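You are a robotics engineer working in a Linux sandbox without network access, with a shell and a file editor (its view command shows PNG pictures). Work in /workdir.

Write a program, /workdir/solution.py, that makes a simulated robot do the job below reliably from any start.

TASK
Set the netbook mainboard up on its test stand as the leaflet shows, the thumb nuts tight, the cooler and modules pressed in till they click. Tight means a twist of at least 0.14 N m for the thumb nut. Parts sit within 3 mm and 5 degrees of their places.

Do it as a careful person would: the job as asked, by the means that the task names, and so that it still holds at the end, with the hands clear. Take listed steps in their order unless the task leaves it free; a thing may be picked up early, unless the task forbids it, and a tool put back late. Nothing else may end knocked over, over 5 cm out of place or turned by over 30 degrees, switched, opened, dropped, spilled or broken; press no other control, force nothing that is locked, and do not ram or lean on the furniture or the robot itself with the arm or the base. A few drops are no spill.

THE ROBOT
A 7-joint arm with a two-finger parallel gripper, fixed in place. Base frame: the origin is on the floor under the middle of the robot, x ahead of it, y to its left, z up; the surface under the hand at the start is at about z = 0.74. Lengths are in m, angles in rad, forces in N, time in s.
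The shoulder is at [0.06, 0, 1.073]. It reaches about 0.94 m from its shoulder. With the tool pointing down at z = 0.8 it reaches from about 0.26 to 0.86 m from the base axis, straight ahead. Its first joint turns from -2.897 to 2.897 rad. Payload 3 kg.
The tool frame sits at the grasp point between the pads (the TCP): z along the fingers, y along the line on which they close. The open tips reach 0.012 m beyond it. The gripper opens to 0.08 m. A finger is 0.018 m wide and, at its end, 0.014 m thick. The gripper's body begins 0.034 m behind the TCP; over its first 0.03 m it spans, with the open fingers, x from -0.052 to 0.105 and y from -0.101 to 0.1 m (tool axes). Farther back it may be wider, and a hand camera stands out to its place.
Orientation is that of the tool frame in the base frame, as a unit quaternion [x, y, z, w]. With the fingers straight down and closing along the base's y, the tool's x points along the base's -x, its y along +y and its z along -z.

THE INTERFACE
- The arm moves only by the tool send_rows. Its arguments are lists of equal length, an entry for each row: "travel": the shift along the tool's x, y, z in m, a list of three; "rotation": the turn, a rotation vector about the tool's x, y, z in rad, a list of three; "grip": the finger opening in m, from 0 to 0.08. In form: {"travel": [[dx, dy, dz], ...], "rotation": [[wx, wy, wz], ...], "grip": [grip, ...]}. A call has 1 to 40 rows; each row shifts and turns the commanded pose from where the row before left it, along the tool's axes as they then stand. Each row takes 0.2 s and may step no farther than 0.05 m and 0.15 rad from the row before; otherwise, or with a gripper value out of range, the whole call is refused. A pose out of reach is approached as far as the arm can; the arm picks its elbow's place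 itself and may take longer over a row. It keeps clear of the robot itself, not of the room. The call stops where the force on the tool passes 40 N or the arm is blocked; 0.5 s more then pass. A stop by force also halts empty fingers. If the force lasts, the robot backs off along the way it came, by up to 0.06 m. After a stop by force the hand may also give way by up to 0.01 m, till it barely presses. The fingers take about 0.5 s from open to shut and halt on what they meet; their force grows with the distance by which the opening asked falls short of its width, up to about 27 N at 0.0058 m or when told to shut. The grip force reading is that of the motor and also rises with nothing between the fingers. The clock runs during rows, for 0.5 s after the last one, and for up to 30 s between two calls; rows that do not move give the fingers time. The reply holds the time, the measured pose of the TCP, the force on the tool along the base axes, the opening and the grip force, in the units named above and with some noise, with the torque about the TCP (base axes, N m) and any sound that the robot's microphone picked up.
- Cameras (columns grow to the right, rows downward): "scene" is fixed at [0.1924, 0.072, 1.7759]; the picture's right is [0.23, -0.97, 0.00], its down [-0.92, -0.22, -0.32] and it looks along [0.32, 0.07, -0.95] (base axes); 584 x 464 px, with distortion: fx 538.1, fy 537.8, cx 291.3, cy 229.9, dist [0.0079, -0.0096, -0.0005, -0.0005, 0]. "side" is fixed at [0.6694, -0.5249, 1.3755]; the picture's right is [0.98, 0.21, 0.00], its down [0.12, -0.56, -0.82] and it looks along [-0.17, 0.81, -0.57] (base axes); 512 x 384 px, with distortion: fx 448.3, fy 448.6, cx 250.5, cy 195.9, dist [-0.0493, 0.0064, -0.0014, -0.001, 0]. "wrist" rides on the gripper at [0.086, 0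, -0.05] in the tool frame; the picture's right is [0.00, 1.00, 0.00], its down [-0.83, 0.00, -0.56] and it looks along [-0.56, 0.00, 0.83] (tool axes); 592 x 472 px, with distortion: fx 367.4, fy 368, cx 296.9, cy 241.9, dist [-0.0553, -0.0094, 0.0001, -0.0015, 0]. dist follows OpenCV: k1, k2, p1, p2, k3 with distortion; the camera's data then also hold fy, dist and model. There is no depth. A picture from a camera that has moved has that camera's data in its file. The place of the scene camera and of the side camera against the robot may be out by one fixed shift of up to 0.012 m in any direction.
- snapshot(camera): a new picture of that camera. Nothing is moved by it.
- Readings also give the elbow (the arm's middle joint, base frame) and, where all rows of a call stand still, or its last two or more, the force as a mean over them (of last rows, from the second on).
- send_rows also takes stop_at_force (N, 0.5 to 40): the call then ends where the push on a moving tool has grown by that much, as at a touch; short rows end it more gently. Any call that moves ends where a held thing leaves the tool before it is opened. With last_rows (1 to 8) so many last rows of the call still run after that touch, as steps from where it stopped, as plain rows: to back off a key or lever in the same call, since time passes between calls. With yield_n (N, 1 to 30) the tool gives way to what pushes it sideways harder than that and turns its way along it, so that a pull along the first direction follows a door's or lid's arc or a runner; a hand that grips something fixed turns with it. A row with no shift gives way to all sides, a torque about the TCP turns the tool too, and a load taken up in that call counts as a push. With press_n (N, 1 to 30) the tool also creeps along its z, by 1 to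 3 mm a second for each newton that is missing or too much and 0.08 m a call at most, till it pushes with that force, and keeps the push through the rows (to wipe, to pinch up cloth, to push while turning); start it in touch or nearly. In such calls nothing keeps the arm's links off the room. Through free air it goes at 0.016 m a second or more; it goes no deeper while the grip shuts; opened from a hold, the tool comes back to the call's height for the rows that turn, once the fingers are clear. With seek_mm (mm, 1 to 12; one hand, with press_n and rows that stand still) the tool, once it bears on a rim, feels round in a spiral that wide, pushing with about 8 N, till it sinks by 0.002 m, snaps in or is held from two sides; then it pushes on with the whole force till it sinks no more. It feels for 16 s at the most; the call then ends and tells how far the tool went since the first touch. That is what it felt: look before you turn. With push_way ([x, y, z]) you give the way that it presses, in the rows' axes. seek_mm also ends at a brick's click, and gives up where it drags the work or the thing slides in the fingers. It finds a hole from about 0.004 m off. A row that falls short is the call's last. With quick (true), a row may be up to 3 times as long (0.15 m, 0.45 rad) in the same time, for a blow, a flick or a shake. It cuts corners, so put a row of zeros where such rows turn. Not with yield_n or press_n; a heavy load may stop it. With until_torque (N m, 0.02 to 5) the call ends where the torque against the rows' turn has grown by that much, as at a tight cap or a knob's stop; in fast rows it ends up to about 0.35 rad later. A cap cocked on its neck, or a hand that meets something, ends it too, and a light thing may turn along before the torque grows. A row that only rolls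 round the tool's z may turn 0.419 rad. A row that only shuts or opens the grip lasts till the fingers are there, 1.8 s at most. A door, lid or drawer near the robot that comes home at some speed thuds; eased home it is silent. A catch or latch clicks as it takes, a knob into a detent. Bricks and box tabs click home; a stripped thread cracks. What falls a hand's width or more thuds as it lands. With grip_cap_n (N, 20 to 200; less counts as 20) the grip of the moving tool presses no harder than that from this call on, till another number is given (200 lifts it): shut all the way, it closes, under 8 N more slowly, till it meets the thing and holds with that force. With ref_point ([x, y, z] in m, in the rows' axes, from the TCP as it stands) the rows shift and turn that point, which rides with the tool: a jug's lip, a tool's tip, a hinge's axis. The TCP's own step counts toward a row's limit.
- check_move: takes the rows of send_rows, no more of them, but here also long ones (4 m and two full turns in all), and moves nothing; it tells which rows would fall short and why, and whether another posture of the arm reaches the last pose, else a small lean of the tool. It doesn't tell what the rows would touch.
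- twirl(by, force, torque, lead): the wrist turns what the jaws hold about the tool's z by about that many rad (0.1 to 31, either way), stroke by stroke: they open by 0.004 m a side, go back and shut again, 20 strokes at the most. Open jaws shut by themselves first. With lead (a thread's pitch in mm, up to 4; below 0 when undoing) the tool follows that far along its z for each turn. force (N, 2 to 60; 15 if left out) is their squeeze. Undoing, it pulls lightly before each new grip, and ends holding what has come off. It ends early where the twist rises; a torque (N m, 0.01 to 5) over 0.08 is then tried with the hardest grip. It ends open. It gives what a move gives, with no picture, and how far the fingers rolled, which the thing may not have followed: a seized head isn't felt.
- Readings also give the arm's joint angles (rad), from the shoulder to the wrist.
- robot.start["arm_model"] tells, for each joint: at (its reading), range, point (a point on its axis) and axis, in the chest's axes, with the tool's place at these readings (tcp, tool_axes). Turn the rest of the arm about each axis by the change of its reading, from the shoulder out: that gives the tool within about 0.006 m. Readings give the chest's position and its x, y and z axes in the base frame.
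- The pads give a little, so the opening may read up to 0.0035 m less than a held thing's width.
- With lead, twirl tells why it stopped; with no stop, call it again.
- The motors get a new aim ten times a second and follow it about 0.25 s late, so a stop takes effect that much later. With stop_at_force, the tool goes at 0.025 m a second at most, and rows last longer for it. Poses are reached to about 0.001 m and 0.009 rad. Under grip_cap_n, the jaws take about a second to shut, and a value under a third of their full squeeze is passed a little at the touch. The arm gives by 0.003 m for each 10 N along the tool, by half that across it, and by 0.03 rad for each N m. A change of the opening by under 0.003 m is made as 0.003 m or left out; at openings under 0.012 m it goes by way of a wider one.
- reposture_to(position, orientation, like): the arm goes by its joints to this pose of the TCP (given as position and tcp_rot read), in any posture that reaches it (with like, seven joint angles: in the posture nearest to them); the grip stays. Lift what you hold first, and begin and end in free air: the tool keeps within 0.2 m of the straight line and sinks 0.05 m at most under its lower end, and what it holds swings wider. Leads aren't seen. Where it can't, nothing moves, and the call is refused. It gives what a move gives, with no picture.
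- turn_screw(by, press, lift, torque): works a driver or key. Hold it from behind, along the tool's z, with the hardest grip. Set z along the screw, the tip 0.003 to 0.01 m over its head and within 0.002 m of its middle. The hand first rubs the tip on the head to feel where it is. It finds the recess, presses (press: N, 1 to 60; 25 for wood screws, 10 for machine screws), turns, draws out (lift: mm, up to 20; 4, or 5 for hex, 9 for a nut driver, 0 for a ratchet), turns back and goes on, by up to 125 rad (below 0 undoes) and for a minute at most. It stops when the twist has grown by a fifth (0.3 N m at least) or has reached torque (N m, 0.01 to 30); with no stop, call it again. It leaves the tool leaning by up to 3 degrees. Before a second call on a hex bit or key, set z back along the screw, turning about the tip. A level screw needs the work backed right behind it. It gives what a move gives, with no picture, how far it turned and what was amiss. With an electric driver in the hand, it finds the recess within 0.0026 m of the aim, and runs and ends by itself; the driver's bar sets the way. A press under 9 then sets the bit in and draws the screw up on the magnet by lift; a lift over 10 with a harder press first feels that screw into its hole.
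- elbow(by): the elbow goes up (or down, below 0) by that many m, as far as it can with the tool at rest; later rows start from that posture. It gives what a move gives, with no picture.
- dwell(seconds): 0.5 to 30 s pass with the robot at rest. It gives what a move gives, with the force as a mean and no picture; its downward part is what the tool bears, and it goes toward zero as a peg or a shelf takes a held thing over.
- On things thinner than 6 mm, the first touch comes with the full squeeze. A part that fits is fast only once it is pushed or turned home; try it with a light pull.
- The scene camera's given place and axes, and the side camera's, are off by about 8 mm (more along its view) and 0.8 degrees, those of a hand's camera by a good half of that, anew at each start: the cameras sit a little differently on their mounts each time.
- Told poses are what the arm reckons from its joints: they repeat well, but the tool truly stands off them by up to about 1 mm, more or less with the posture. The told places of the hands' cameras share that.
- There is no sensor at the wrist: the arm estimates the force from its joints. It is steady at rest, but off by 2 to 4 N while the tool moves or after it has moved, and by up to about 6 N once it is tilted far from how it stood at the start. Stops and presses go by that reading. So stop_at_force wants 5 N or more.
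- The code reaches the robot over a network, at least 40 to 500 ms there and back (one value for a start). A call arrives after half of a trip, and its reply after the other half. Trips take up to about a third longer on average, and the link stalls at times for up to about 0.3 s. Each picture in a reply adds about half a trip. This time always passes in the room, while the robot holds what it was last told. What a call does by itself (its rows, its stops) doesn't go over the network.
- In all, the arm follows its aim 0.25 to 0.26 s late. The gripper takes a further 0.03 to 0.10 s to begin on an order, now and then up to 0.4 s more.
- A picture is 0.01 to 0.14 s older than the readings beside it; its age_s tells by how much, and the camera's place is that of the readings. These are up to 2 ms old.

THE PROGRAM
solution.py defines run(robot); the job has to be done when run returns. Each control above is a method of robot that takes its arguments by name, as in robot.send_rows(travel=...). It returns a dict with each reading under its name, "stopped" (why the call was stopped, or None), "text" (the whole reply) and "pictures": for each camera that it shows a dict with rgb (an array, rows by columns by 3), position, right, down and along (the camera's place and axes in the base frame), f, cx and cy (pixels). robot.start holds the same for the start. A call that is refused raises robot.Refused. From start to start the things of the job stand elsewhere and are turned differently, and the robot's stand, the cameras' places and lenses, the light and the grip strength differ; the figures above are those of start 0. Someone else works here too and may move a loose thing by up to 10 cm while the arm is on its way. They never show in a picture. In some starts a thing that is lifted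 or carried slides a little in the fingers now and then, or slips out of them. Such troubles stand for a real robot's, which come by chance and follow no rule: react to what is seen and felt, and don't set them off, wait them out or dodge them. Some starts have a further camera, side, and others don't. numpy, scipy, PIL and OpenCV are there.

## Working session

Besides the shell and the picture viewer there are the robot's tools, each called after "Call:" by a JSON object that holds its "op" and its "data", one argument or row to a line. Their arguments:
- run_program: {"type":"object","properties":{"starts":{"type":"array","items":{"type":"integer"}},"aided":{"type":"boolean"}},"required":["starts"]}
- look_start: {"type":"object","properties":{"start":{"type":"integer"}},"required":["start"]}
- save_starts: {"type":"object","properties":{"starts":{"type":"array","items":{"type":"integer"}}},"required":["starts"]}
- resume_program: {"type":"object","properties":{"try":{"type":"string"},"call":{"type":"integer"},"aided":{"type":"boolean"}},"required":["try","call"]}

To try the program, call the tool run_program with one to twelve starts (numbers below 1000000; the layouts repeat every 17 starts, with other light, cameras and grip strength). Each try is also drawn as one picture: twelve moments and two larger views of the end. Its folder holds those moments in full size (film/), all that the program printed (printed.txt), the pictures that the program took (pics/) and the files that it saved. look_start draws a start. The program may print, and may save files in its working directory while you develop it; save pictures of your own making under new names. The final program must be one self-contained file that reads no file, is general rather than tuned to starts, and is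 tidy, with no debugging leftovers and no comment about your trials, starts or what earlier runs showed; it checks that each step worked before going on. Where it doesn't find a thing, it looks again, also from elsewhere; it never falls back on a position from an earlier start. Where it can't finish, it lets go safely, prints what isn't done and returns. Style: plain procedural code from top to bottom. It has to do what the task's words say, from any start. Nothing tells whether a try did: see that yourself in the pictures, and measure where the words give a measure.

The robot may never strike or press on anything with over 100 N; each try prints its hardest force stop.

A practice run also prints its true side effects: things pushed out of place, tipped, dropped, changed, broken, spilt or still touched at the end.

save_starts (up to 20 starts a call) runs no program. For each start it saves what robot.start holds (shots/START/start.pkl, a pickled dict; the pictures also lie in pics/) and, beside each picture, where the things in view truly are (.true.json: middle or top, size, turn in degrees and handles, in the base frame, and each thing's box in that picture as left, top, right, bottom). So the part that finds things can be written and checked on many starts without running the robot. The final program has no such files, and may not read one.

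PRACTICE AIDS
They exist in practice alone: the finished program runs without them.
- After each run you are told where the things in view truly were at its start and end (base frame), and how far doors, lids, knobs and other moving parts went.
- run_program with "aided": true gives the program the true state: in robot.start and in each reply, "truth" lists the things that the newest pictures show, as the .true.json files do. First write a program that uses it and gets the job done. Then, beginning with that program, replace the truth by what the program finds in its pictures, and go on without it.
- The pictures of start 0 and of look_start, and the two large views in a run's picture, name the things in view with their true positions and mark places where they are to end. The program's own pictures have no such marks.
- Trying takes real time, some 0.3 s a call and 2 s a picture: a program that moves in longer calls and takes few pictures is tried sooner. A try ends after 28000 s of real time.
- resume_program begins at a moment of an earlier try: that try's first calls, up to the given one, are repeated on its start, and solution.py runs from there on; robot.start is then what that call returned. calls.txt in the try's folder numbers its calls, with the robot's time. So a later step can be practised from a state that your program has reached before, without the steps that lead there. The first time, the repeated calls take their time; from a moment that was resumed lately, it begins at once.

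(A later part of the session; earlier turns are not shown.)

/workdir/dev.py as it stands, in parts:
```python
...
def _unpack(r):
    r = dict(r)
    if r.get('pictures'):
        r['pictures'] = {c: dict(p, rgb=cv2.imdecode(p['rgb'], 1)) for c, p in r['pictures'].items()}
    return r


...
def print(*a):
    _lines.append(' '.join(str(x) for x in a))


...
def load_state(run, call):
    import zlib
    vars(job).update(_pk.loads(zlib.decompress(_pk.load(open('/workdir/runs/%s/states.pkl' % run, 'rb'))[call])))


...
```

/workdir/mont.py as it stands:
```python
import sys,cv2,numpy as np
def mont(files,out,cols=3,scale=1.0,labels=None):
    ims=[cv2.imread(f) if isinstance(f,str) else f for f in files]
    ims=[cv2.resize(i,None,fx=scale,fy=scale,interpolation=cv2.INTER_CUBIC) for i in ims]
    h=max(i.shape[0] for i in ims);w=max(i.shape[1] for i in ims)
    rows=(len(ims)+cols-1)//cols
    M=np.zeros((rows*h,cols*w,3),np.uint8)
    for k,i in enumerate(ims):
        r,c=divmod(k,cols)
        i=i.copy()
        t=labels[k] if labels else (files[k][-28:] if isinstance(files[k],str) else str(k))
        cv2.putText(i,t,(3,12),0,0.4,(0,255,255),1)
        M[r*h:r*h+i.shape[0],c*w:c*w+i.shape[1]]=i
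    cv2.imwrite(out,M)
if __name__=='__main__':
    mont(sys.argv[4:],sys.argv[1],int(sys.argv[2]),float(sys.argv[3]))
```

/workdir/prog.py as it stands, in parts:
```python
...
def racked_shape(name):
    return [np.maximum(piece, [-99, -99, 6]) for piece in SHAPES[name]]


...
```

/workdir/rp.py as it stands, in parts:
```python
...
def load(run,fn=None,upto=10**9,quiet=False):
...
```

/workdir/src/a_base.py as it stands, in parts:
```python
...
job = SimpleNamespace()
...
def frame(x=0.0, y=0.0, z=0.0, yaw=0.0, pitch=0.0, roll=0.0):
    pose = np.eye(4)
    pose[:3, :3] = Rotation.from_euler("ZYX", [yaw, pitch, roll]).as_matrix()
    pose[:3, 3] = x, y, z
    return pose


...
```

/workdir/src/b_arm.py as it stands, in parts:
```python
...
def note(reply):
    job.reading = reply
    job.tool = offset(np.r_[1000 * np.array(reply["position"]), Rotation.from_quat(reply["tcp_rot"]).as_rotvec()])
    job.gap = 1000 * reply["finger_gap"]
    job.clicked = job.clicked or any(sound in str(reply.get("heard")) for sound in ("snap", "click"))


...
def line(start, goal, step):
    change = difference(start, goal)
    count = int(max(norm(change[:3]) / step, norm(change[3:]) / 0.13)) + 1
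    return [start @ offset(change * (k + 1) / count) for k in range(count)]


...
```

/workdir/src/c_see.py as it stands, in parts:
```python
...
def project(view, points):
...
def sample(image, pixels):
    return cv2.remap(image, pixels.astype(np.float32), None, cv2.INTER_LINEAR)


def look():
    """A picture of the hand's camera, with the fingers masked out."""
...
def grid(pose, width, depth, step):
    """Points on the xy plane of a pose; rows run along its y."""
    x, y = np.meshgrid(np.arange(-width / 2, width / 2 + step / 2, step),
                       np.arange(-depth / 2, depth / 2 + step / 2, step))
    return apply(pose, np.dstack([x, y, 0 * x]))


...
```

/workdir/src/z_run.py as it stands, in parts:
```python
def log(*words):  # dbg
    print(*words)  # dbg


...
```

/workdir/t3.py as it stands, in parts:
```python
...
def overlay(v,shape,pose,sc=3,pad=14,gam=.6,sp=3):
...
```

View /workdir/tmp/a.png

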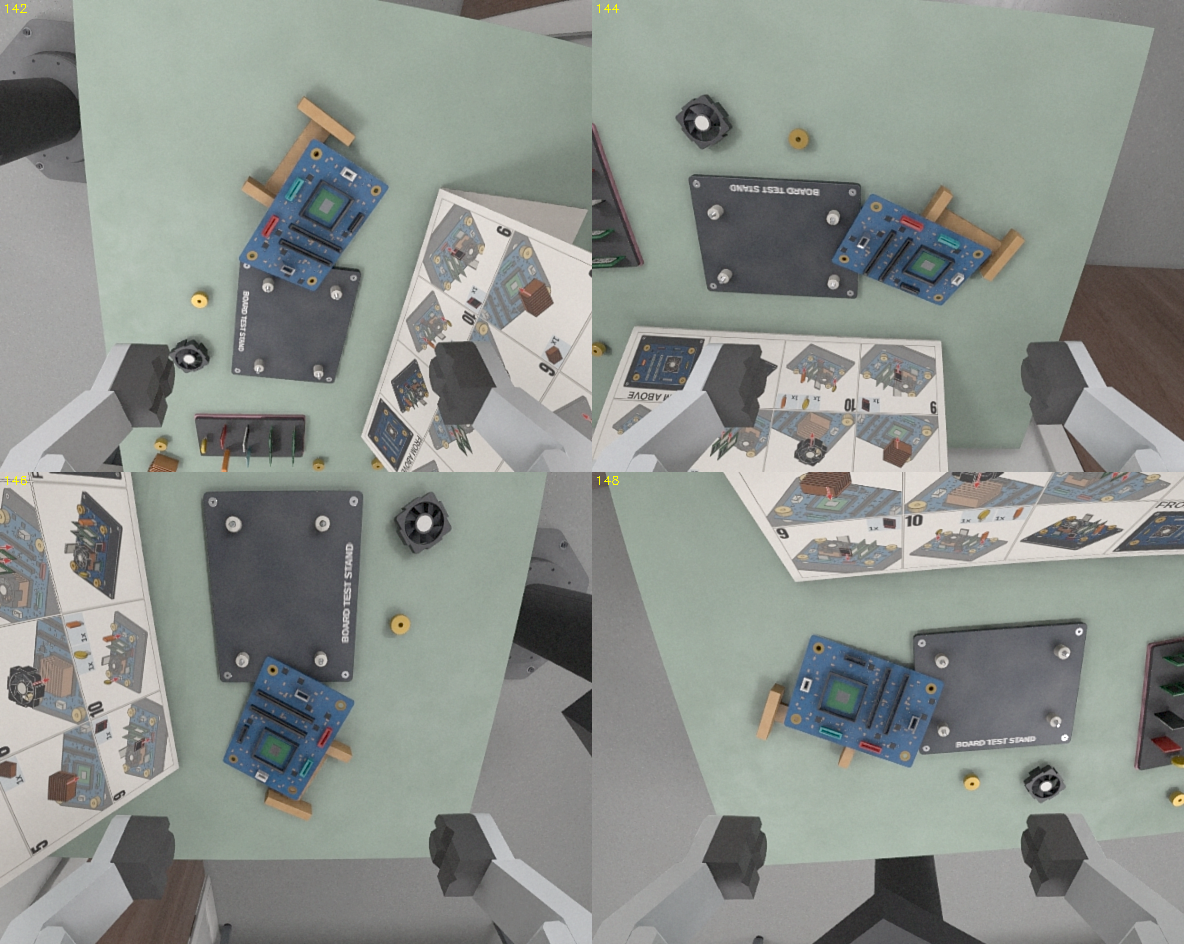

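```bash
cd /workdir; cat rp.py t3.py t10.py t9.py sm.py sl.py show.py pv.py; python3 - <<'E'
import pickle
L=pickle.load(open('runs/024_start40/log.pkl','rb'))
for t in L[0][2]['truth']: print(t)
E
```

```text
"offline replay: P=rp.load(run) runs the program on the log until it diverges; P.VIEWS holds the views"
import pickle,sys,importlib,numpy as np,traceback
import devprog as P
def load(run,fn=None,upto=10**9,quiet=False):
    old=pickle.load(open(f'/workdir/runs/{run}/log.pkl','rb'))
    P.VIEWS=[]
    if not hasattr(P,'_look'): P._look=P.look
    def look(*a,**k):
        v=P._look(*a,**k);v.call=len(P.job.robot.log)-1;v.tool=P.job.tool;v.gap=P.job.gap;P.VIEWS.append(v);return v
    P.look=look
    log=P._Log(None,old,upto)
    P.print=(lambda *a,**k:None) if quiet else print
    try: (fn or P._run)(log)
    except P._End as e:
        if not quiet: print(e)
    return P
if __name__=='__main__': load(sys.argv[1])
import pickle,numpy as np,cv2
from devprog import *
import devprog as P
from mont import mont
H0=offset(pickle.load(open('ba1.pkl','rb'))[0]*[1e3,1e3,1e3,1,1,1])
def old(run):
    out=[]
    for p,pos,R in pickle.load(open(f'runs/{run}/pics.pkl','rb')):
        v=make_view(p);v.pose=v.told@H0;v.tool=np.eye(4);v.tool[:3,:3]=R;v.tool[:3,3]=pos*1e3;out.append(v)
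    return out
def overlay(v,shape,pose,sc=3,pad=14,gam=.6,sp=3):
    pts,n,px,cl=nearest_edges(v,shape,pose,1.5)
    uv=project(v,apply(pose,pts))
    if not len(uv): return np.zeros((9,9,3),np.uint8)
    a=np.maximum(uv.min(0)-pad,0).astype(int);b=(uv.max(0)+pad).astype(int)
    im=(255*(v.image[a[1]:b[1],a[0]:b[0],::-1]/255)**gam).astype(np.uint8)
    if sc>20: sc=sc/max(im.shape[:2])
    im=cv2.resize(im,None,fx=sc,fy=sc,interpolation=cv2.INTER_CUBIC)
    for q,c in zip((uv-a+.5)*sc-.5,cl): cv2.circle(im,tuple(int(round(t*8)) for t in q),7,(0,255,0) if c>.3 else (0,0,255),-1,cv2.LINE_AA,3)
    return im
def fitdims(views,fn,x,n=4):
    "fn(x)->(shape,[pose per view])"
    x=np.array(x,float)
    for it in range(n):
        sh,ps=fn(x);D=[]
        for vi,(v,p) in enumerate(zip(views,ps)):
            for k,c in enumerate(sh):
                pts,nn,px,cl=nearest_edges(v,[c],p,2.5 if it==0 else 1.5);c=c.reshape(-1,3)
                if len(pts):
                    # barycentric on nearest hull side
                    best=[]
                    I,J=np.triu_indices(len(c),1);d=c[J]-c[I];L=(d*d).sum(1)+1e-9
                    for q in pts:
                        t=np.clip(((q-c[I])*d).sum(1)/L,0,1);e=norm(c[I]+t[:,None]*d-q,axis=1)+1e-7*L;m=e.argmin();best.append((I[m],J[m],t[m]))
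                    b=np.array(best);D.append((vi,k,b[:,0].astype(int),b[:,1].astype(int),b[:,2:],nn,px,cl))
        x0=x.copy()
        def f(x):
            sh,ps=fn(x)
            return np.concatenate([((project(views[vi],apply(ps[vi],sh[k].reshape(-1,3)[i]*(1-t)+sh[k].reshape(-1,3)[j]*t))-px)*nn).sum(1)*cl for vi,k,i,j,t,nn,px,cl in D]+[.05*(x-x0)])
        x=least_squares(f,x,loss='soft_l1',f_scale=.3).x
    return x
if __name__=='__main__':
    W=old('005_start0');V=old('006_start0');A=old('007_start0');B=old('008_start0');C=old('010_start0')
    ims=[]
    for name,vs,g,turn in (('spacer',[W[16]],frame(324,210,740),0),('nut',[W[16]],frame(387,205,740),0),('heat sink',[W[15]],frame(839,192,740,1.3),.3),('heat sink',[C[0]],frame(839,192,740,1.3),.3),('fan',[W[13]],frame(676,65,740,.54),.3),('fan',[C[7]],frame(676,65,740,.54),.3),('board',[W[0]],frame(296,436,764,-.19),.1),('rack',[W[7]],frame(600,142,740,-.62),.1)):
        p,s=locate(vs,SHAPES[name],g,10,turn);print(name,p[:3,3],np.degrees(heading(p)).round(1),round(s,2));ims.append(overlay(vs[0],SHAPES[name],p,450))
    mont(ims,'tmp/a.png',4,1)
import builtins;pr=builtins.print
from devprog import *
import devprog as P,pickle
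st=pickle.load(open('runs/024_start40/states.pkl','rb'));pr(list(st))
load_state('024_start40',178)
th=job.missing;pr(th.pose)
width,centre,yaws=GRIPS['board']
for tilt in (0,-.1,.1,-.2,.2,.3,-.3):
  for yaw in yaws:
    pose=th.pose@hand_pose((17,0,15+12.2*(np.cos(tilt)-1)+9*abs(np.sin(tilt))),yaw,tilt)
    pr(tilt,round(yaw,1),round(comfort(pose),2),[(t.name,round(clearance(pose,48,apply(t.pose,SKELETONS[t.name])),1)) for t in job.things if t is not th and clearance(pose,48,apply(t.pose,SKELETONS[t.name]))<10])
import pickle,builtins,copy,sys
from t3 import *
pr=builtins.print
H,S=pickle.load(open('tmp/holds2.pkl','rb'))
def view_of(d,held):
    P.job.robot=SimpleNamespace(snapshot=lambda camera:P._unpack(d['reply']));P.job.eye,P.job.tool,P.job.gap,P.job.held=d['eye'],d['tool'],d['gap'],held or None
    v=look();v.tool=d['tool'];return v
def tint(v,d):
    bins,scene=colour_counts(v,1);part=d['colours']/d['colours'].sum()
    sh=(part/(part+scene/scene.sum()+1e-5))[bins].astype(np.float32)
    w=copy.copy(v);w.edges=v.edges*cv2.blur(cv2.dilate(sh,np.ones((7,7))),(3,3))[...,None];return w
def ev(v,sh,p): return (nearest_edges(v,sh,p,1.0)[3]-0.1).sum()
if __name__=='__main__':
  for d in H:
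    v0=view_of(d,True);sh=SHAPES[d['name']];e=d['pose'];T=d['tool'];o=''
    t=min(d['truth'],key=lambda t:norm(np.array(t['centre'])*1e3-apply(e,bounds(d['name'])[0])))
    te=inv(T)[:3,:3]@(np.array(t['centre'])*1e3-apply(e,bounds(d['name'])[0]))
    for v in (v0,tint(v0,d)):
        near,nf=refine([v],sh,e,(.5,.3,.5,.005,.01,.01),T)
        far,ff=refine([v],sh,search([v],sh,e,(7,0,9,0,.3,0),T),(2,.3,2,.005,.05,.01),T)
        D=lambda p:(difference(T,p@inv(e)@T)*[1,1,1,57,57,57])[[0,2,4]]
        o+=' | %s %3.0f far %s %3.0f'%(D(near),ev(v,sh,near),D(far),ev(v,sh,far))
    pr(d['run'][-2:],d['call'],d['name'][:6],te[[0,2]],t['tilt'],o.replace('  ',' '))
"sm.py RUNPREFIX: short summary of runs"
import sys,glob,re
for f in sorted(glob.glob(f'runs/{sys.argv[1]}*/out.txt')):
    t=open(f).read().split('\n');print('==',f.split('/')[1]);o=[]
    for l in t:
        m=re.match(r'([a-z ]+) t (\d+) call (\d+)',l)
        if m:o.append(m[1].split()[0][:3]+'@'+m[3])
        elif l.startswith('  seek'):o.append('seek')
        elif l.startswith('  twist'):o.append('T'+l.split()[1])
        elif l.startswith('  press'):o.append('P'+('+' if 'True' in l else '-')+str(round(float(l.split(',')[-1].split(']')[0]))))
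        elif l and not l.startswith((' ','stand','board')):o.append('<'+l[:70]+'>')
    print(' '.join(o))
"sl.py RUNPREFIX..: in-finger slides / slips from aided truth"
import sys,glob,pickle,numpy as np
from scipy.spatial.transform import Rotation as R
for pre in sys.argv[1:]:
  for f in sorted(glob.glob(f'runs/{pre}*/log.pkl')):
    L=pickle.load(open(f,'rb'));ref=None;n=0
    for i,(nm,kw,r) in enumerate(L):
        if 'position' not in r or 'truth' not in r: continue
        p=np.array(r['position'])*1e3;M=R.from_quat(r['tcp_rot']).as_matrix()
        T=[(np.linalg.norm(np.array(t['centre'])*1e3-p),k) for k,t in enumerate(r['truth']) if 'stand' not in t['name']]
        held=r['finger_force']>10 and r['finger_gap']>.005
        if held and ref is None:
            big=abs(r['finger_gap']-.0412)<.0007
            d,k=min([x for x in T if ('mainboard' in r['truth'][x[1]]['name'])==big] or [(99,0)])
            if d>30: continue
            t=r['truth'][k];ref=(t['name'],M.T@(np.array(t['centre'])*1e3-p),t['tilt'],p,i);last=ref[1];lt=t['tilt'];n+=1
        elif ref is not None:
            c=[t for t in r['truth'] if t['name']==ref[0]]
            if not c: 
                if not held: ref=None
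                continue
            t=min(c,key=lambda t:np.linalg.norm(np.array(t['centre'])*1e3-p));l=M.T@(np.array(t['centre'])*1e3-p)
            if not held:
                if 'left' in (r['stopped'] or ''): print(f[5:16],i,'SLIP',ref[0],'after',(p-ref[3]).round(),'lands',(np.array(t['centre'])*1e3-p).round(),'tilt',t['tilt'])
                ref=None;continue
            if np.linalg.norm(l-last)>2 or abs(t['tilt']-lt)>3.5:
                print(f[5:16],i,ref[0],'slide',(l-ref[1]).round(1),'tilt',t['tilt'],'after',(p-ref[3]).round(),'F',r['ft_force'][2]);last=l;lt=t['tilt']
import pickle,sys,numpy as np
L=pickle.load(open(f'runs/{sys.argv[1]}/log.pkl','rb'))
a,b=int(sys.argv[2]),int(sys.argv[3])
for i,(n,kw,r) in enumerate(L):
    if i<a or i>b: continue
    if n=='snapshot': print(i,n); continue
    print(i,n[:5],len(kw.get('travel',[])),*[f'{k[:4]}={v}' for k,v in kw.items() if k not in('travel','rotation','grip')],r['t'],(np.array(r['position'])*1e3).round(1),'g%.1f'%(r['finger_gap']*1e3),r['finger_force'],r['ft_force'],r['ft_torque'] if len(sys.argv)>4 else '',(r['stopped'] or '')[:60],r.get('heard') or '')
"pv.py RUN call[,call..] [x0 y0 x1 y1 scale]: logged pictures -> tmp/a.png"
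import pickle,sys,cv2,numpy as np
from mont import mont
def pics(run,calls):
    L=pickle.load(open(f'runs/{run}/log.pkl','rb'))
    return [cv2.imdecode(list(L[c][2]['pictures'].values())[0]['rgb'],1)[...,::-1] for c in calls]
if __name__=='__main__':
    calls=[int(c) for c in sys.argv[2].split(',')]
    ims=pics(sys.argv[1],calls);sc=1
    if len(sys.argv)>3:
        x0,y0,x1,y1=map(int,sys.argv[3:7]);sc=float(sys.argv[7]);ims=[i[y0:y1,x0:x1] for i in ims]
    ims=[(255*(i/255)**.7).astype(np.uint8) for i in ims]
    mont(ims,'tmp/a.png',min(len(ims),max(1,int(1400/(ims[0].shape[1]*sc)))),sc,[str(c) for c in calls])
{'name': 'nylon spacer', 'centre': [0.296, 0.358, 0.746], 'size': [0.013, 0.012, 0.012], 'yaw': -163.0, 'tilt': 0, 'foot_top_z': [0.74, 0.752]}
{'name': 'nylon spacer', 'centre': [0.464, 0.672, 0.746], 'size': [0.013, 0.012, 0.012], 'yaw': 107.0, 'tilt': 0, 'foot_top_z': [0.74, 0.752]}
{'name': 'nylon spacer', 'centre': [0.363, 0.326, 0.746], 'size': [0.013, 0.012, 0.012], 'yaw': 105.0, 'tilt': 0, 'foot_top_z': [0.74, 0.752]}
{'name': 'nylon spacer', 'centre': [0.647, 0.426, 0.746], 'size': [0.013, 0.012, 0.012], 'yaw': 147.0, 'tilt': 0, 'foot_top_z': [0.74, 0.752]}
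{'name': 'netbook mainboard', 'centre': [0.386, 0.514, 0.769], 'size': [0.156, 0.108, 0.013], 'yaw': -73.0, 'tilt': 0, 'foot_top_z': [0.762, 0.775]}
{'name': 'thumb nut', 'centre': [0.883, 0.312, 0.746], 'size': [0.02, 0.019, 0.013], 'yaw': -30.0, 'tilt': 0, 'foot_top_z': [0.74, 0.753]}
{'name': 'thumb nut', 'centre': [0.821, 0.232, 0.746], 'size': [0.02, 0.019, 0.013], 'yaw': 127.0, 'tilt': 0, 'foot_top_z': [0.74, 0.753]}
{'name': 'thumb nut', 'centre': [0.452, 0.31, 0.746], 'size': [0.02, 0.019, 0.013], 'yaw': -123.0, 'tilt': 0, 'foot_top_z': [0.74, 0.753]}
{'name': 'thumb nut', 'centre': [0.62, 0.058, 0.746], 'size': [0.02, 0.019, 0.013], 'yaw': 119.0, 'tilt': 0, 'foot_top_z': [0.74, 0.753]}
{'name': 'copper heat sink', 'centre': [0.665, 0.014, 0.751], 'size': [0.04, 0.04, 0.022], 'yaw': -158.0, 'tilt': 0, 'foot_top_z': [0.74, 0.762]}
{'name': 'clip-on fan', 'centre': [0.512, 0.233, 0.747], 'size': [0.045, 0.045, 0.015], 'yaw': -99.0, 'tilt': 0, 'foot_top_z': [0.74, 0.755]}
{'name': 'memory module', 'centre': [0.74, 0.24, 0.759], 'size': [0.003, 0.068, 0.03], 'yaw': -128.0, 'tilt': 3, 'foot_top_z': [0.744, 0.774]}
{'name': 'memory module', 'centre': [0.718, 0.212, 0.759], 'size': [0.003, 0.068, 0.03], 'yaw': -128.0, 'tilt': 3, 'foot_top_z': [0.744, 0.774]}
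{'name': 'drive card', 'centre': [0.674, 0.199, 0.765], 'size': [0.022, 0.003, 0.042], 'yaw': -38.0, 'tilt': 3, 'foot_top_z': [0.744, 0.786]}
{'name': 'radio card', 'centre': [0.715, 0.167, 0.759], 'size': [0.022, 0.003, 0.03], 'yaw': -38.0, 'tilt': 3, 'foot_top_z': [0.744, 0.774]}
{'name': 'fault code display', 'centre': [0.652, 0.171, 0.761], 'size': [0.022, 0.003, 0.034], 'yaw': -38.0, 'tilt': 3, 'foot_top_z': [0.744, 0.778]}
```

```bash
cd /workdir; cat > t11.py <<'E'
import builtins;pr=builtins.print
from t3 import *
def logged(run,calls,held=None):
    L=pickle.load(open(f'runs/{run}/log.pkl','rb'));out=[]
    for c in calls:
        k=c
        while 'position' not in L[k][2]: k-=1
        P.job.clicked=False;note(L[k][2]);P.job.robot=SimpleNamespace(snapshot=lambda camera:P._unpack(L[c][2]));P.job.held=held
        v=look();v.tool=P.job.tool;v.call=c;v.truth=L[c][2].get('truth');out.append(v)
    return out
if __name__=='__main__':
    load_state('024_start40',178)
    V=logged('024_start40',[142,144,146,148])
    rest=next(t for t in job.things if t.name=='rest').pose
    ims=[]
    for v in V[:2]:
        for z in (-2,-24):
            im=sample(v.image,project(v,grid(rest@frame(z=z),160,110,.4)))[::-1].astype(np.uint8).copy()
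            for x in range(-80,81,10): cv2.line(im,(int((x+80)/.4),0),(int((x+80)/.4),8 if x else 20),(255,0,0))
            for y in range(-50,51,10): cv2.line(im,(0,int((55-y)/.4)),(8 if y else 20,int((55-y)/.4)),(255,0,0))
            ims.append(im)
    mont(ims,'tmp/a.png',2,1)
E
python3 t11.py && echo ok
```

```text
ok
```

View /workdir/tmp/a.png

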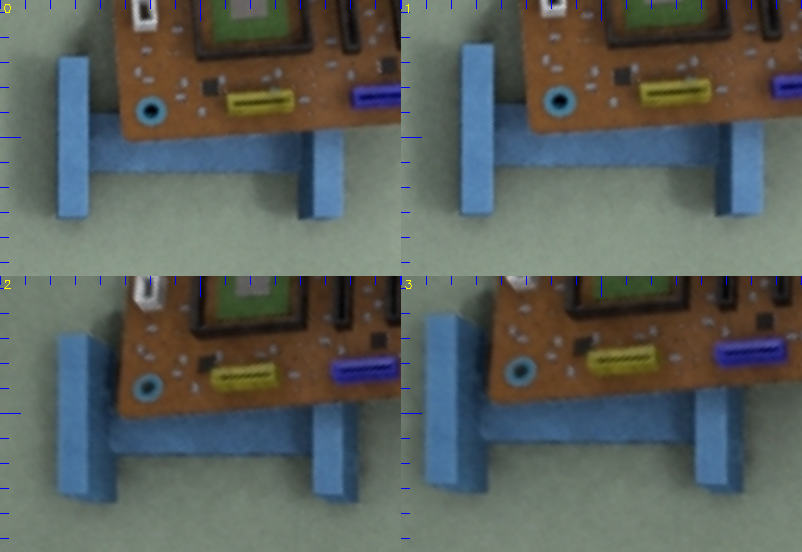

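```bash
cd /workdir; grep -v twists runs/024_start32/out.txt | sed -n '60,200p' | cut -c1-190
```

```text
Trying again: the nut slipped out of the fingers.
  at call 149 [546.5 -90.9 802.6]
    place [532.2 -76.5 769.1] 0.61
    place [588.2 -22.5 742.3] 0.01
    place [588.2   3.5 747.3] 0.01
    place [534.2 -76.5 769.1] 0.59
    fit [533.4 -74.8 773.2] lean 114 fit 0.28 sil 0.66 [(54, 114), (53, 115), (53, 115), (52, 115), (51, 65), (51, 65), (50, 65), (49, 65)]
nut t 287 call 167
  rescue lean 114 hand [-0.1 -0.   0.  -1.3] [-6.   0.   9.2] 29.6 value -0.71
  gap 19.2 17.7 [-6.5 -0.   9.5]
  set down tilt -0.85 [371.5 291.3 760.5] -0.4 [0.1, -1.8, 2.2]
    place [369.5 287.4 747.3] 0.51
    place [369.5 287.4 747.3] 0.51
    fit [369.3 288.2 749.3] lean 91 fit 0.40 sil 0.77 [(86, 91), (86, 91), (85, 91), (85, 90), (10, 87), (6, 87), (5, 87), (4, 87)]
  rescue lean 91 hand [ 0.1 -0.1  0.  -0. ] [ 0.  -0.   4.6] 29.6 value 0.27
  gap 19.2 17.5 [-0.2 -0.   4.9]
  set down tilt -0.85 [371.9 291.6 755. ] -0.1 [0.5, -3.2, -0.1]
    place [369.3 287.2 747.3] 0.53
    place [369.3 287.2 747.3] 0.53
    fit [369.5 288.2 747.9] lean 40 fit 0.54 sil 0.78 [(149, 40), (148, 40), (147, 40), (147, 40), (129, 141), (128, 141), (127, 141), (126, 141)]
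  rescue lean 40 hand [-0.  0.  0. -0.] [-0.  0.  5.] 29.6 value 0.94
  gap 19.4 18.2 [ 0.6 -0.   4.6]
  set down tilt -0.70 [371.7 291.1 755.2] -0.3 [-0.8, -4.1, 2.7]
    place [369.3 288.9 747.3] 0.53
    place [369.3 288.9 747.3] 0.53
    fit [369.8 289.2 746.2] lean 0 fit 0.53 sil 0.79 [(154, 0), (154, 0), (154, 0), (152, 0), (118, 179), (117, 179), (117, 179), (117, 179)]
  sight nut [ 0.2 -0.1  0.1  0.   0.  -0. ] fit 0.50
  grasp tilt 0.0 spin -0.06 open 32 direct True q [1.136, 0.162, -0.353, 2.646, 0.169, 0.346, -0.058]
  close [ 0.  -0.3  0.1  0.  -0.  -0. ] fit 0.50
  gap 19.2 18.2 [ 0.1 -0.   0.1]
Trying again: the nut slipped out of the fingers.
  at call 233 [476.6  71.5 793.8]
    place [466.4  93.5 747.3] 0.71
    place [572.4 141.5 763.8] 0.06
    place [526.4 137.5 763.8] 0.05
    place [466.4  93.5 747.3] 0.71
    fit [465.8  93.4 745.9] lean 1 fit 0.51 sil 0.98 [(149, 1), (149, 1), (148, 1), (148, 1), (112, 179), (112, 178), (112, 178), (111, 178)]
nut t 505 call 259
  sight nut [-0.2  0.1  0.2  0.   0.  -0. ] fit 0.51
  grasp tilt 0.0 spin 1.20 open 32 direct True q [0.737, 0.147, -0.468, 2.683, 0.204, 0.316, -1.344]
  close [-0.4 -0.3  0.7 -0.   0.  -0. ] fit 0.50
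  gap 19.4 17.5 [ 0.7 -0.  -0.1]
  hold near [ 0.1 -0.3 -0.2 -0.2 -0.1 -0. ] 0.44 far [ 0.3 -0.4 -0.3 -0.2  0.  -0. ] 0.45 call 269
  lower err [-0.5  0.1] end [ 0.1 -0.1  4.9] F [-0.1, -0.9, 1.7] True
  twirl [-0.1  0.  19.3] 19.4 31.2 None None
  twirl [ 0.3 -0.5 17.4] 34.7 30.700000000000003 the force on the tool passed its limit at 51 N (the readings are from after the stop); the commanded pose is now the measured one None
  twist -0.11
  twist -0.04
  twist 0.01
  twirl [-0.9  0.7 17.5] 42.7 30.5 None None
  twist 0.13
  twist 0.05
  twist 0.08
  twirl [-0.6  0.5 20.1] 43.8 30.700000000000003 the twist at the wrist rose to the torque asked for None
  twist 0.08
  twist 0.17
  seated [-1.   0.2  0.4  0.3 -0.3  0. ] fit 0.49
nut t 1058 call 562
  sight nut [0.7 0.2 0.1 0.  0.  0. ] fit 0.46
  grasp tilt 0.3 spin -0.12 open 32 direct False q [0.684, -0.147, -0.956, 2.899, -0.169, 0.635, 0.215]
  close [ 0.   0.2 -0.6  0.   0.  -0.5] fit 0.48
  gap 19.2 18.0 [ 0.2  0.  -1.4]
  set down tilt -0.30 [410.  233.2 756.9] -0.6 [-1.4, -1.7, 0.1]
  sight nut [-0.1 -0.1  0.1 -0.  -0.  -0. ] fit 0.49
  grasp tilt 0.0 spin 0.00 open 32 direct True q [0.827, 0.145, -0.22, 2.663, 0.089, 0.335, -0.065]
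  close [ 0.2  0.2  0.2 -0.  -0.  -0.4] fit 0.50
  gap 19.0 17.9 [ 0.3 -0.   0.8]
  hold near [-0.2 -0.1 -0.1  0.  -0.1  0. ] 0.45 far [-0.2 -0.1 -0.1  0.  -0.1  0. ] 0.45 call 584
  lower err [-0.2 -0.6] end [-0.4 -0.1  4.6] F [-0.4, -0.2, -0.6] True
  twirl [-0.2  0.  20.7] 18.9 30.5 None None
  twirl [-0.1  0.2 17.9] 37.4 29.5 None None
  twirl [ 0.  -0.6 18.8] 38.3 30.5 the twist at the wrist rose to the torque asked for None
  twist 0.13
  twist 0.17
  seated [ 0.4  1.8  0.4 -0.3  0.3 -0. ] fit 0.54
nut t 1345 call 670
  sight nut [-0.   0.4  0.   0.   0.   0. ] fit 0.45
  grasp tilt 0.4 spin -0.04 open 32 direct False q [2.117, 0.216, -2.04, 2.913, 0.321, 0.766, -0.206]
  close [ 0.3  0.3  0.4  0.   0.  -1.1] fit 0.46
  gap 19.4 17.8 [ 1.4 -0.  -1.9]
  set down tilt -0.40 [410.1 232.8 756.2] -0.3 [-0.5, -2.9, 0.1]
  sight nut [ 0.3 -0.5  0.1 -0.  -0.  -0. ] fit 0.48
  grasp tilt 0.0 spin 0.00 open 32 direct True q [2.613, -0.3, -2.147, 2.627, -0.639, 0.422, 0.45]
  close [-0.2  0.5  0.5  0.   0.  -0.1] fit 0.50
  gap 19.2 18.4 [ 1.   0.  -0.2]
  hold near [ 0.4 -0.2 -0.3  0.1 -0.8  0. ] 0.54 far [ 0.6 -0.2 -0.4  0.1 -0.8  0. ] 0.54 call 698
  lower err [ 0.6 -0.1] end [0.3 0.1 5.6] F [0.2, 1.7, 0.0] True
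  seek [-0.3 -0.7  5.3] stopped in row 2: it sank and bears again, or is held from two sides; the commanded pose is now the measured one [-3.8, -1.9, 1.6]
  twirl [ 0.5 -0.1 18.8] 18.2 29.8 None None
  twirl [ 0.6 -0.5 17.3] 36.1 30.200000000000003 None None
  twirl [-0.9 -0.3 18.9] 44.1 30.0 None None
  twist 0.11
  twist 0.08
  twist 0.10
  twirl [ 0.2  0.  18.4] 46.5 30.700000000000003 the twist at the wrist rose to the torque asked for None
  twist 0.09
  twist 0.10
  twist 0.12
  twirl [ 0.3 -0.4 19.4] 49.7 30.700000000000003 the twist at the wrist rose to the torque asked for None
  twist 0.09
  twist 0.10
  twist 0.15
  seated [-0.   1.2  1.4 -0.6  0.  -0. ] fit 0.54
nut t 1996 call 1029
  sight nut [0.2 0.1 0.  0.  0.  0. ] fit 0.48
  grasp tilt 0.0 spin -0.24 open 32 direct True q [0.822, -0.15, -1.801, 2.826, -0.492, 0.319, 0.593]
  close [ 0.2 -0.1  0.2  0.   0.  -0.8] fit 0.47
  gap 19.0 18.4 [ 0.1  0.  -0.2]
  hold near [ 0.3  0.4 -0.2  0.  -0.   0. ] 0.44 far [ 2.3  0.2 -1.6 -0.   2.1  0. ] 0.46 call 1041
  lower err [ 0.3 -0.2] end [0.1 0.  5.3] F [0.2, 0.2, 1.2] True
  seek [ 0.1 -0.1  5.1] stopped in row 2: it sank and bears again, or is held from two sides; the commanded pose is now the measured one [0.9, 0.4, 1.6]
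  twirl [-0.5  0.2 18.7] 16.2 30.700000000000003 the force on the tool passed its limit at 40 N (the readings are from after the stop); the commanded pose is now the measured one None
  twist -0.01
  twist 0.04
  twist 0.03
  twirl [ 0.2 -0.2 19.2] 33.7 50.6 None None
  twirl [ 0.4 -0.1 20.4] 34.4 29.5 the twist at the wrist rose to the torque asked for None
  twist 0.15
  seated [-0.9  0.7  1.  -0.5 -0.1 -0. ] fit 0.49
board [-1.1  0.3 -0.8  0.   0.   0. ] 0.43779003272602723
heat sink t 2368 call 1204
  sight heat sink [0.6 5.7 1.  0.  0.  0.3] fit 0.71
  sight heat sink [-0.3 -9.4 -0.2  0.   0.   0.2] fit 0.68
  sight heat sink [ 0.4  9.4  0.4  0.   0.  -0.2] fit 0.71
  grasp tilt 0.0 spin 0.00 open 52 direct True q [2.059, -0.463, -2.704, 2.178, -0.361, 0.571, 0.244]
  close [ 0.4  0.5  0.7  0.   0.  -0.1] fit 0.60
  gap 40.1 17.9 [ 0.8  0.  -0.4]
  hold near [-0.4  0.1 -0.1 -0.1  1.   0.6] 0.56 far [-5.4 -0.3  0.7 -0.5 13.7 -0.6] 0.66 call 1224
  lower err [ 0.3 -0.4] end [ 0.1 -0.4  4.6] F [-1.7, 0.5, 0.4] True
  hold near [ 1.3 -0.2 -0.5 -0.1  0.5 -0.1] 0.68 far [-6.7  0.1 -2.3  0.  10.  -0.1] 0.99 call 1232
  hold near [-0.1  0.  -0.   0.1  0.  -0.2] 1.01 far [-6.1  0.2  2.6  0.1  0.  -0.2] 1.05 call 1237
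  hold near [-0.2 -0.   0.1 -0.   0.   0. ] 0.96 far [-6.7  0.3  3.9 -0.   0.5  0.1] 1.00 call 1243
  hold near [-0.3 -0.   0.  -0.   0.   0. ] 0.96 far [-6.6  0.2  3.8 -0.   0.5 -0. ] 1.00 call 1247
  hold near [-0.1 -0.   0.2 -0.  -0.   0.1] 0.94 far [-5.6  0.2  6.1  0.  -0.1 -0.1] 0.83 call 1251
The heat sink did not go home.
heat sink t 2433 call 1252
  hold near [-0.2  0.  -0.1  0.1  0.1 -0.1] 0.95 far [-5.6  0.1  3.2  0.   0.5 -0.1] 1.02 call 1255
  hold near [ 0.1 -0.   0.4 -0.1  0.   0.2] 0.94 far [-5.  -0.  -8.9 -0.   7.   0. ] 0.55 call 1261
  hold near [-0.   0.  -0.1  0.1  0.  -0.1] 0.92 far [-4.   0.   5.   0.1 -0.   0. ] 0.83 call 1265
  hold near [-0.1 -0.   0.3 -0.1  0.5  0.2] 0.98 far [-7.8  0.3  6.3 -0.1 -0.1  0. ] 0.82 call 1269
  hold near [-0.1 -0.  -0.2  0.   0.1 -0. ] 0.46 far [-6.7  0.5  3.5 -0.  -0.  -0. ] 1.01 call 1273
```

```bash
cd /workdir; grep -E "twist|twirl" runs/024_start32/out.txt | sed 's/the twist at.*/TORQUE/; s/the force on.*/FORCE/' | sed -n '1,44p' | cut -c1-150; grep -E "  twist " runs/024_start19/out.txt | tr '\n' ' '; sed -n '200,400p' runs/024_start32/out.txt | grep -vE "hold near" | tail -42 | cut -c1-170
```

```text
  twirl [-0.1  0.  19.3] 19.4 31.2 None None
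  twirl [ 0.3 -0.5 17.4] 34.7 30.700000000000003 FORCE
    twists 0.05 0.05 0.06 0.05 0.06 0.05 0.05 0.05 0.05 0.06 0.07 0.06 0.06 0.05
    twists 0.12 0.08 0.11 0.21 0.05 0.19 0.15 0.14 0.11 0.05 0.01 0.07 0.03 0.17
  twist -0.11
    twists 0.22 0.05 0.12 0.04 0.11 0.13 0.12 0.14 0.13 0.06 0.11 0.05 0.17 0.11
    twists 0.07 0.23 0.00 0.14 0.21 0.13 0.09 0.17 0.18 0.09 0.03 0.06 0.06 0.02
  twist -0.04
    twists 0.09 0.14 0.07 0.10 0.07 0.20 0.23 0.12 0.15 0.00 0.10 0.07 0.14 0.03
    twists 0.07 0.15 0.12 0.11 0.05 0.07 0.08 0.18 0.03 0.10 0.07 0.14 0.00 0.03
  twist 0.01
  twirl [-0.9  0.7 17.5] 42.7 30.5 None None
    twists 0.13 0.03 0.25 0.18 0.18 0.11 0.27 0.06 0.32 0.25 0.35 0.18 0.10 0.14
    twists 0.06 0.15 0.01 0.15 0.07 0.07 0.04 0.06 -0.08 0.05 0.14 0.08 0.06 0.09
  twist 0.13
    twists 0.19 0.25 0.16 0.36 0.25 0.20 0.10 0.13 0.09 0.12 0.21 0.21 0.21 -0.05
    twists 0.24 0.18 0.09 0.13 0.20 0.16 0.07 0.21 0.12 0.18 0.18 0.15 0.06 0.13
  twist 0.05
    twists 0.22 0.06 0.03 0.21 0.23 0.31 0.24 0.18 0.02 0.21 0.25 0.28 0.18 0.07
    twists 0.05 0.18 0.09 0.12 0.17 0.17 0.16 0.01 0.02 0.06 0.04 0.07 0.01 0.09
  twist 0.08
  twirl [-0.6  0.5 20.1] 43.8 30.700000000000003 TORQUE
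    twists 0.24 0.26 0.34 0.14 0.25 0.42 0.22 0.08 -0.01 0.14 0.29 0.27 0.09 0.19
    twists 0.05 0.17 0.21 0.04 0.25 0.22 0.21 0.12 0.08 0.09 0.14 0.09 0.16 0.20
  twist 0.08
    twists 0.36 0.10 0.05 0.22 0.39 0.33 0.17 0.17 0.15 0.22 0.37 0.30 0.10 0.24
    twists 0.18 0.09 0.19 0.09 0.21 0.13 0.12 0.19 -0.02 0.12 0.09 0.23 0.14 0.14
  twist 0.17
  twirl [-0.2  0.  20.7] 18.9 30.5 None None
  twirl [-0.1  0.2 17.9] 37.4 29.5 None None
  twirl [ 0.  -0.6 18.8] 38.3 30.5 TORQUE
    twists 0.17 0.01 0.26 0.29 0.27 0.26 0.19 0.07 0.12 0.26 0.42 0.26 0.11 0.17
    twists 0.05 0.02 -0.06 0.10 0.08 0.22 0.08 0.12 0.08 -0.01 0.14 0.04 0.19 -0.01
  twist 0.13
    twists 0.17 0.10 0.02 0.24 0.35 0.13 0.03 0.00 0.16 0.14 0.29 0.35 0.21 0.08
    twists 0.06 0.06 0.08 0.15 0.10 0.01 0.02 0.15 -0.07 0.11 -0.03 0.12 0.05 0.00
  twist 0.17
  twirl [ 0.5 -0.1 18.8] 18.2 29.8 None None
  twirl [ 0.6 -0.5 17.3] 36.1 30.200000000000003 None None
  twirl [-0.9 -0.3 18.9] 44.1 30.0 None None
    twists 0.18 0.13 0.33 0.24 0.17 0.10 0.14 0.26 0.25 0.22 0.31 0.20 0.23 0.17
    twists 0.00 0.08 0.06 0.07 0.15 0.01 0.15 0.18 0.06 0.14 0.03 -0.01 0.20 0.04
  twist 0.11
    twists 0.18 0.09 0.23 0.35 0.16 0.23 0.09 -0.01 0.12 0.29 0.19 0.17 0.04 0.03
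  twist 0.22   twist 0.23   twist 0.24   twist 0.17   seated [ 0.3 -0.3  0.8 -0.6 -0.5  0.4] fit 0.46
memory module t 2891 call 1604
  sight memory module [ 0.  -0.4 -0.1  0.   0.   0. ] fit 0.48
  grasp tilt 0.0 spin 0.44 open 80 direct True q [2.288, -0.337, -2.716, 2.396, -0.293, 0.408, -0.243]
  gap 67.2 18.2 [-0.3 -0.   0.5]
  lower err [0.3 0.5] end [-0.1  0.3  4.9] F [-1.8, -0.9, 0.9] True
  lower err [-0.1 -0.6] end [0.  0.2 4.8] F [-1.5, -1.0, 1.4] True
  lower err [-0.1 -0.4] end [ 0.4 -0.3  6.7] F [-1.4, -1.7, 2.5] True
  lower err [0.6 0.5] end [-0.   1.1  5.9] F [-2.3, 4.4, 1.4] True
  lower err [-0.9  0.2] end [-0.8  0.2  7.3] F [-1.8, -2.3, 0.6] True
The memory module did not go home.
memory module t 2956 call 1657
  lower err [0.3 0.6] end [0.1 0.3 6.4] F [0.2, -2.4, 1.1] True
  lower err [ 0.  -0.2] end [-0.2  0.4  5. ] F [-2.0, -0.2, 0.9] True
  lower err [0.  0.4] end [0.4 0.1 7.5] F [-0.4, 1.8, 2.6] True
  lower err [0.7 0.3] end [0.6 0.2 6.6] F [-2.5, -0.4, -0.5] True
  lower err [0.2 0. ] end [ 0.4 -0.2  6.9] F [-1.1, 1.0, 0.0] True
The memory module did not go home.
memory module t 3003 call 1701
  lower err [-0.2 -0.2] end [-0.1 -0.5  5. ] F [-2.0, 1.2, 1.3] True
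  lower err [-0.1  0.2] end [0.2 0.4 5.6] F [-2.0, -1.0, 0.6] True
  lower err [ 0.2 -0.1] end [ 0.4 -0.2  6.2] F [-1.6, -1.9, 2.0] True
  lower err [ 0.8 -0.5] end [ 0.8 -0.3  7.1] F [-1.7, 0.7, 2.2] True
  lower err [0.3 0. ] end [-0.   0.   6.6] F [-0.3, -0.5, 2.9] True
The memory module did not go home.
memory module t 3051 call 1745
  lower err [ 0.1 -0.3] end [ 0.  -0.4  3.6] F [-2.5, 0.5, 0.0] True
  lower err [-0.1 -0.3] end [ 0.2 -0.2  6.1] F [-1.6, -0.9, 2.4] True
  lower err [-0.7 -0.4] end [-0.4 -0.4  6.9] F [-1.2, 0.0, 1.6] True
  lower err [ 0.7 -0.3] end [0.4 0.2 6.9] F [-1.3, 1.0, 1.7] True
  lower err [-0.6 -0. ] end [-0.5 -0.   6.7] F [-1.5, 0.0, 1.5] True
The memory module did not go home.
memory module t 3099 call 1789
  lower err [ 0.6 -0.4] end [ 0.4 -0.1  1.8] F [-2.5, 1.1, 2.5] True
  press -1.2 [-4.5, -1.0, 22.1] True
  seated [ 0.5 -0.2  0.6 -0.5 -0.8  0.6] fit 0.46
drive card t 3126 call 1812
  sight drive card [-0.2  1.4 -0.6  0.   0.   0.1] fit 0.45
  grasp tilt 0.0 spin 0.46 open 34 direct True q [2.009, -0.204, -2.489, 2.648, -0.326, 0.302, -0.239]
  gap 22.1 18.0 [-0.   0.  -0.6]
  lower err [ 0.1 -0. ] end [ 0.7 -0.   1.1] F [-1.4, -1.1, 2.4] True
  press -1.3 [1.8, -0.8, 10.2] True
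```

```bash
cd /workdir; grep -n "radio card t" runs/024_start32/out.txt; sed -n '/radio card t/,$p' runs/024_start32/out.txt | head -34 | cut -c1-170; python3 pv.py 024_start32 1883,1917 170 180 430 400 2.6 && echo ok
```

```text
402:radio card t 3165 call 1839
radio card t 3165 call 1839
  sight radio card [-0.1 -0.   0.3  0.   0.  -0. ] fit 0.50
  grasp tilt 0.0 spin 0.56 open 34 direct True q [1.787, -0.304, -2.386, 2.546, -0.508, 0.372, -0.209]
  gap 22.1 18.4 [-0.   0.   0.9]
  hold near [ 0.1  0.3 -0.5  0.3  0.3  0.1] 0.19 far [ 2.8  0.   9.5  1.7  0.8 -0.8] 0.45 call 1851
  lower err [0.4 0.1] end [0.  0.2 5.1] F [-2.2, 1.2, -0.8] True
  hold near [ 0.3  0.4 -0.2  0.7  0.8 -0.5] 0.51 far [-0.   0.5  0.   0.8  1.2 -0.4] 0.51 call 1859
  lower err [0.1 0.3] end [ 0.4 -0.1  1.5] F [-0.4, -0.3, 1.4] True
  press 0.0 [-0.8, -0.8, 1.7] True
  seated [ 0.3 -1.1  1.2 -2.2 -0.1  0. ] fit 0.34
fault display t 3208 call 1871
  sight fault display [-0.2 -1.   0.   0.   0.  -0. ] fit 0.47
  grasp tilt 0.0 spin 0.50 open 28 direct True q [1.672, -0.18, -2.222, 2.738, -0.421, 0.272, -0.222]
  gap 22.1 17.9 [ 0.3  0.  -0.9]
  hold near [-0.3  0.2 -0.4  0.   0.3  0. ] 0.28 far [-0.5  0.1 -3.   0.1  3.8 -0.1] 0.38 call 1883
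  lower err [0.7 0.8] end [ 0.6 -0.2  3.8] F [-2.1, 1.5, 0.2] True
  hold near [-0.2 -0.   0.3 -0.   1.5  0.1] 0.33 far [-1.2  0.  -1.8  0.   5.   0.3] 0.41 call 1891
  lower err [-0.3 -0.2] end [ 0.7 -0.2 -0.4] F [1.3, 0.7, 2.8] False
  press -1.2 [0.5, -1.0, 8.6] True
  seated [-0.1 -0.6  1.1 -1.5  0.3  0.1] fit 0.35
boot stick t 3252 call 1905
  sight boot stick [-0.   0.2  0.4  0.   0.   0.1] fit 0.52
  grasp tilt 0.0 spin 0.61 open 28 direct True q [1.808, -0.195, -2.436, 2.66, -0.3, 0.304, -0.417]
  gap 17.0 18.1 [-0.1  0.  -0.3]
  hold near [ 0.1 -0.3 -1.   0.2  0.  -0.1] 0.36 far [ 1.  -0.4 -1.7  0.2 -0.2 -0.1] 0.37 call 1917
  lower err [0.3 0.8] end [0.1 0.3 6.1] F [-3.9, 0.1, 0.3] True
  hold near [ 0.2 -0.  -0.6 -0.   0.3  0.1] 0.36 far [ 0.8 -0.1 -2.4 -0.1  4.8  0. ] 0.40 call 1925
  lower err [ 0.1 -0.1] end [ 0.   0.4 11.5] F [-3.2, 1.3, 0.9] True
  hold near [ 0.7 -0.  -0.2  0.   1.1 -0.1] 0.36 far [ 1.6 -0.2 -1.1 -0.1  1.3 -0.2] 0.36 call 1933
  lower err [-0.3  0.1] end [-0.3  0.2 12.3] F [-1.5, 1.2, 2.1] True
  hold near [ 0.1 -0.  -0.3  0.1 -0.3  0.1] 0.41 far [ 1.4 -0.2 -1.2 -0.1 -1.2  0.1] 0.42 call 1941
  lower err [0.4 0.1] end [ 0.2  0.2 11.6] F [-1.7, -0.3, 1.8] True
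  hold near [ 0.2 -0.1 -0.5 -0.   1.4 -0. ] 0.36 far [ 0.  -0.1 -0.9  0.   2.6 -0. ] 0.37 call 1949
  lower err [0. 0.] end [-0.1  0.  12.9] F [-1.4, 0.5, -0.9] True
ok
```

View /workdir/tmp/a.png

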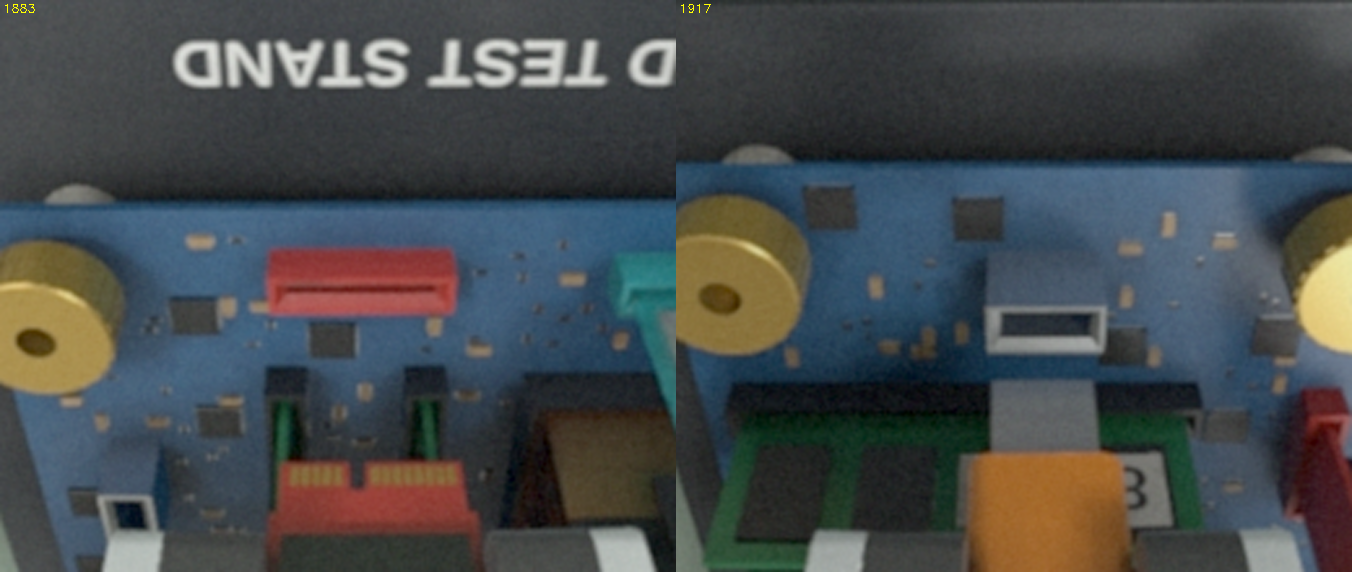

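```bash
cd /workdir; cat > t12.py <<'E'
from t11 import *
L=pickle.load(open('runs/024_start32/log.pkl','rb'))
pr([i for i in range(1860,1950) if L[i][0]=='snapshot'])
load_state('024_start32',1870)
th={t.name:t for t in job.things}
V=logged('024_start32',[1873,1876,1907,1910])
ims=[]
for v,n in ((V[0],'fault display'),(V[1],'fault display'),(V[2],'boot stick'),(V[3],'boot stick'),(V[0],'clock battery'),(V[2],'clock battery')):
    ims.append(overlay(v,racked_shape(n),th[n].pose,420))
mont(ims,'tmp/a.png',3,1)
E
python3 t12.py && echo ok
```

```text
[1870, 1874, 1877, 1883, 1891, 1904, 1908, 1911, 1917, 1925, 1933, 1941, 1949]Traceback (most recent call last):
  File "/workdir/t12.py", line 6, in <module>
    V=logged('024_start32',[1873,1876,1907,1910])
  File "/workdir/t11.py", line 9, in logged
    v=look();v.tool=P.job.tool;v.call=c;v.truth=L[c][2].get('truth');out.append(v)
  File "/workdir/devprog.py", line 435, in look
    view = make_view(job.robot.snapshot(camera="wrist")["pictures"]["wrist"])
                     ~~~~~~~~~~~~~~~~~~~~~~~~~~~~~~~~~~~~~~~~~~~~~~^^^^^^^^^
KeyError: 'wrist'
```

```bash
cd /workdir; sed -i 's/\[1873,1876,1907,1910\]/[1874,1877,1908,1911]/' t12.py; python3 t12.py && echo ok
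```

```text
[1870, 1874, 1877, 1883, 1891, 1904, 1908, 1911, 1917, 1925, 1933, 1941, 1949]
ok
```

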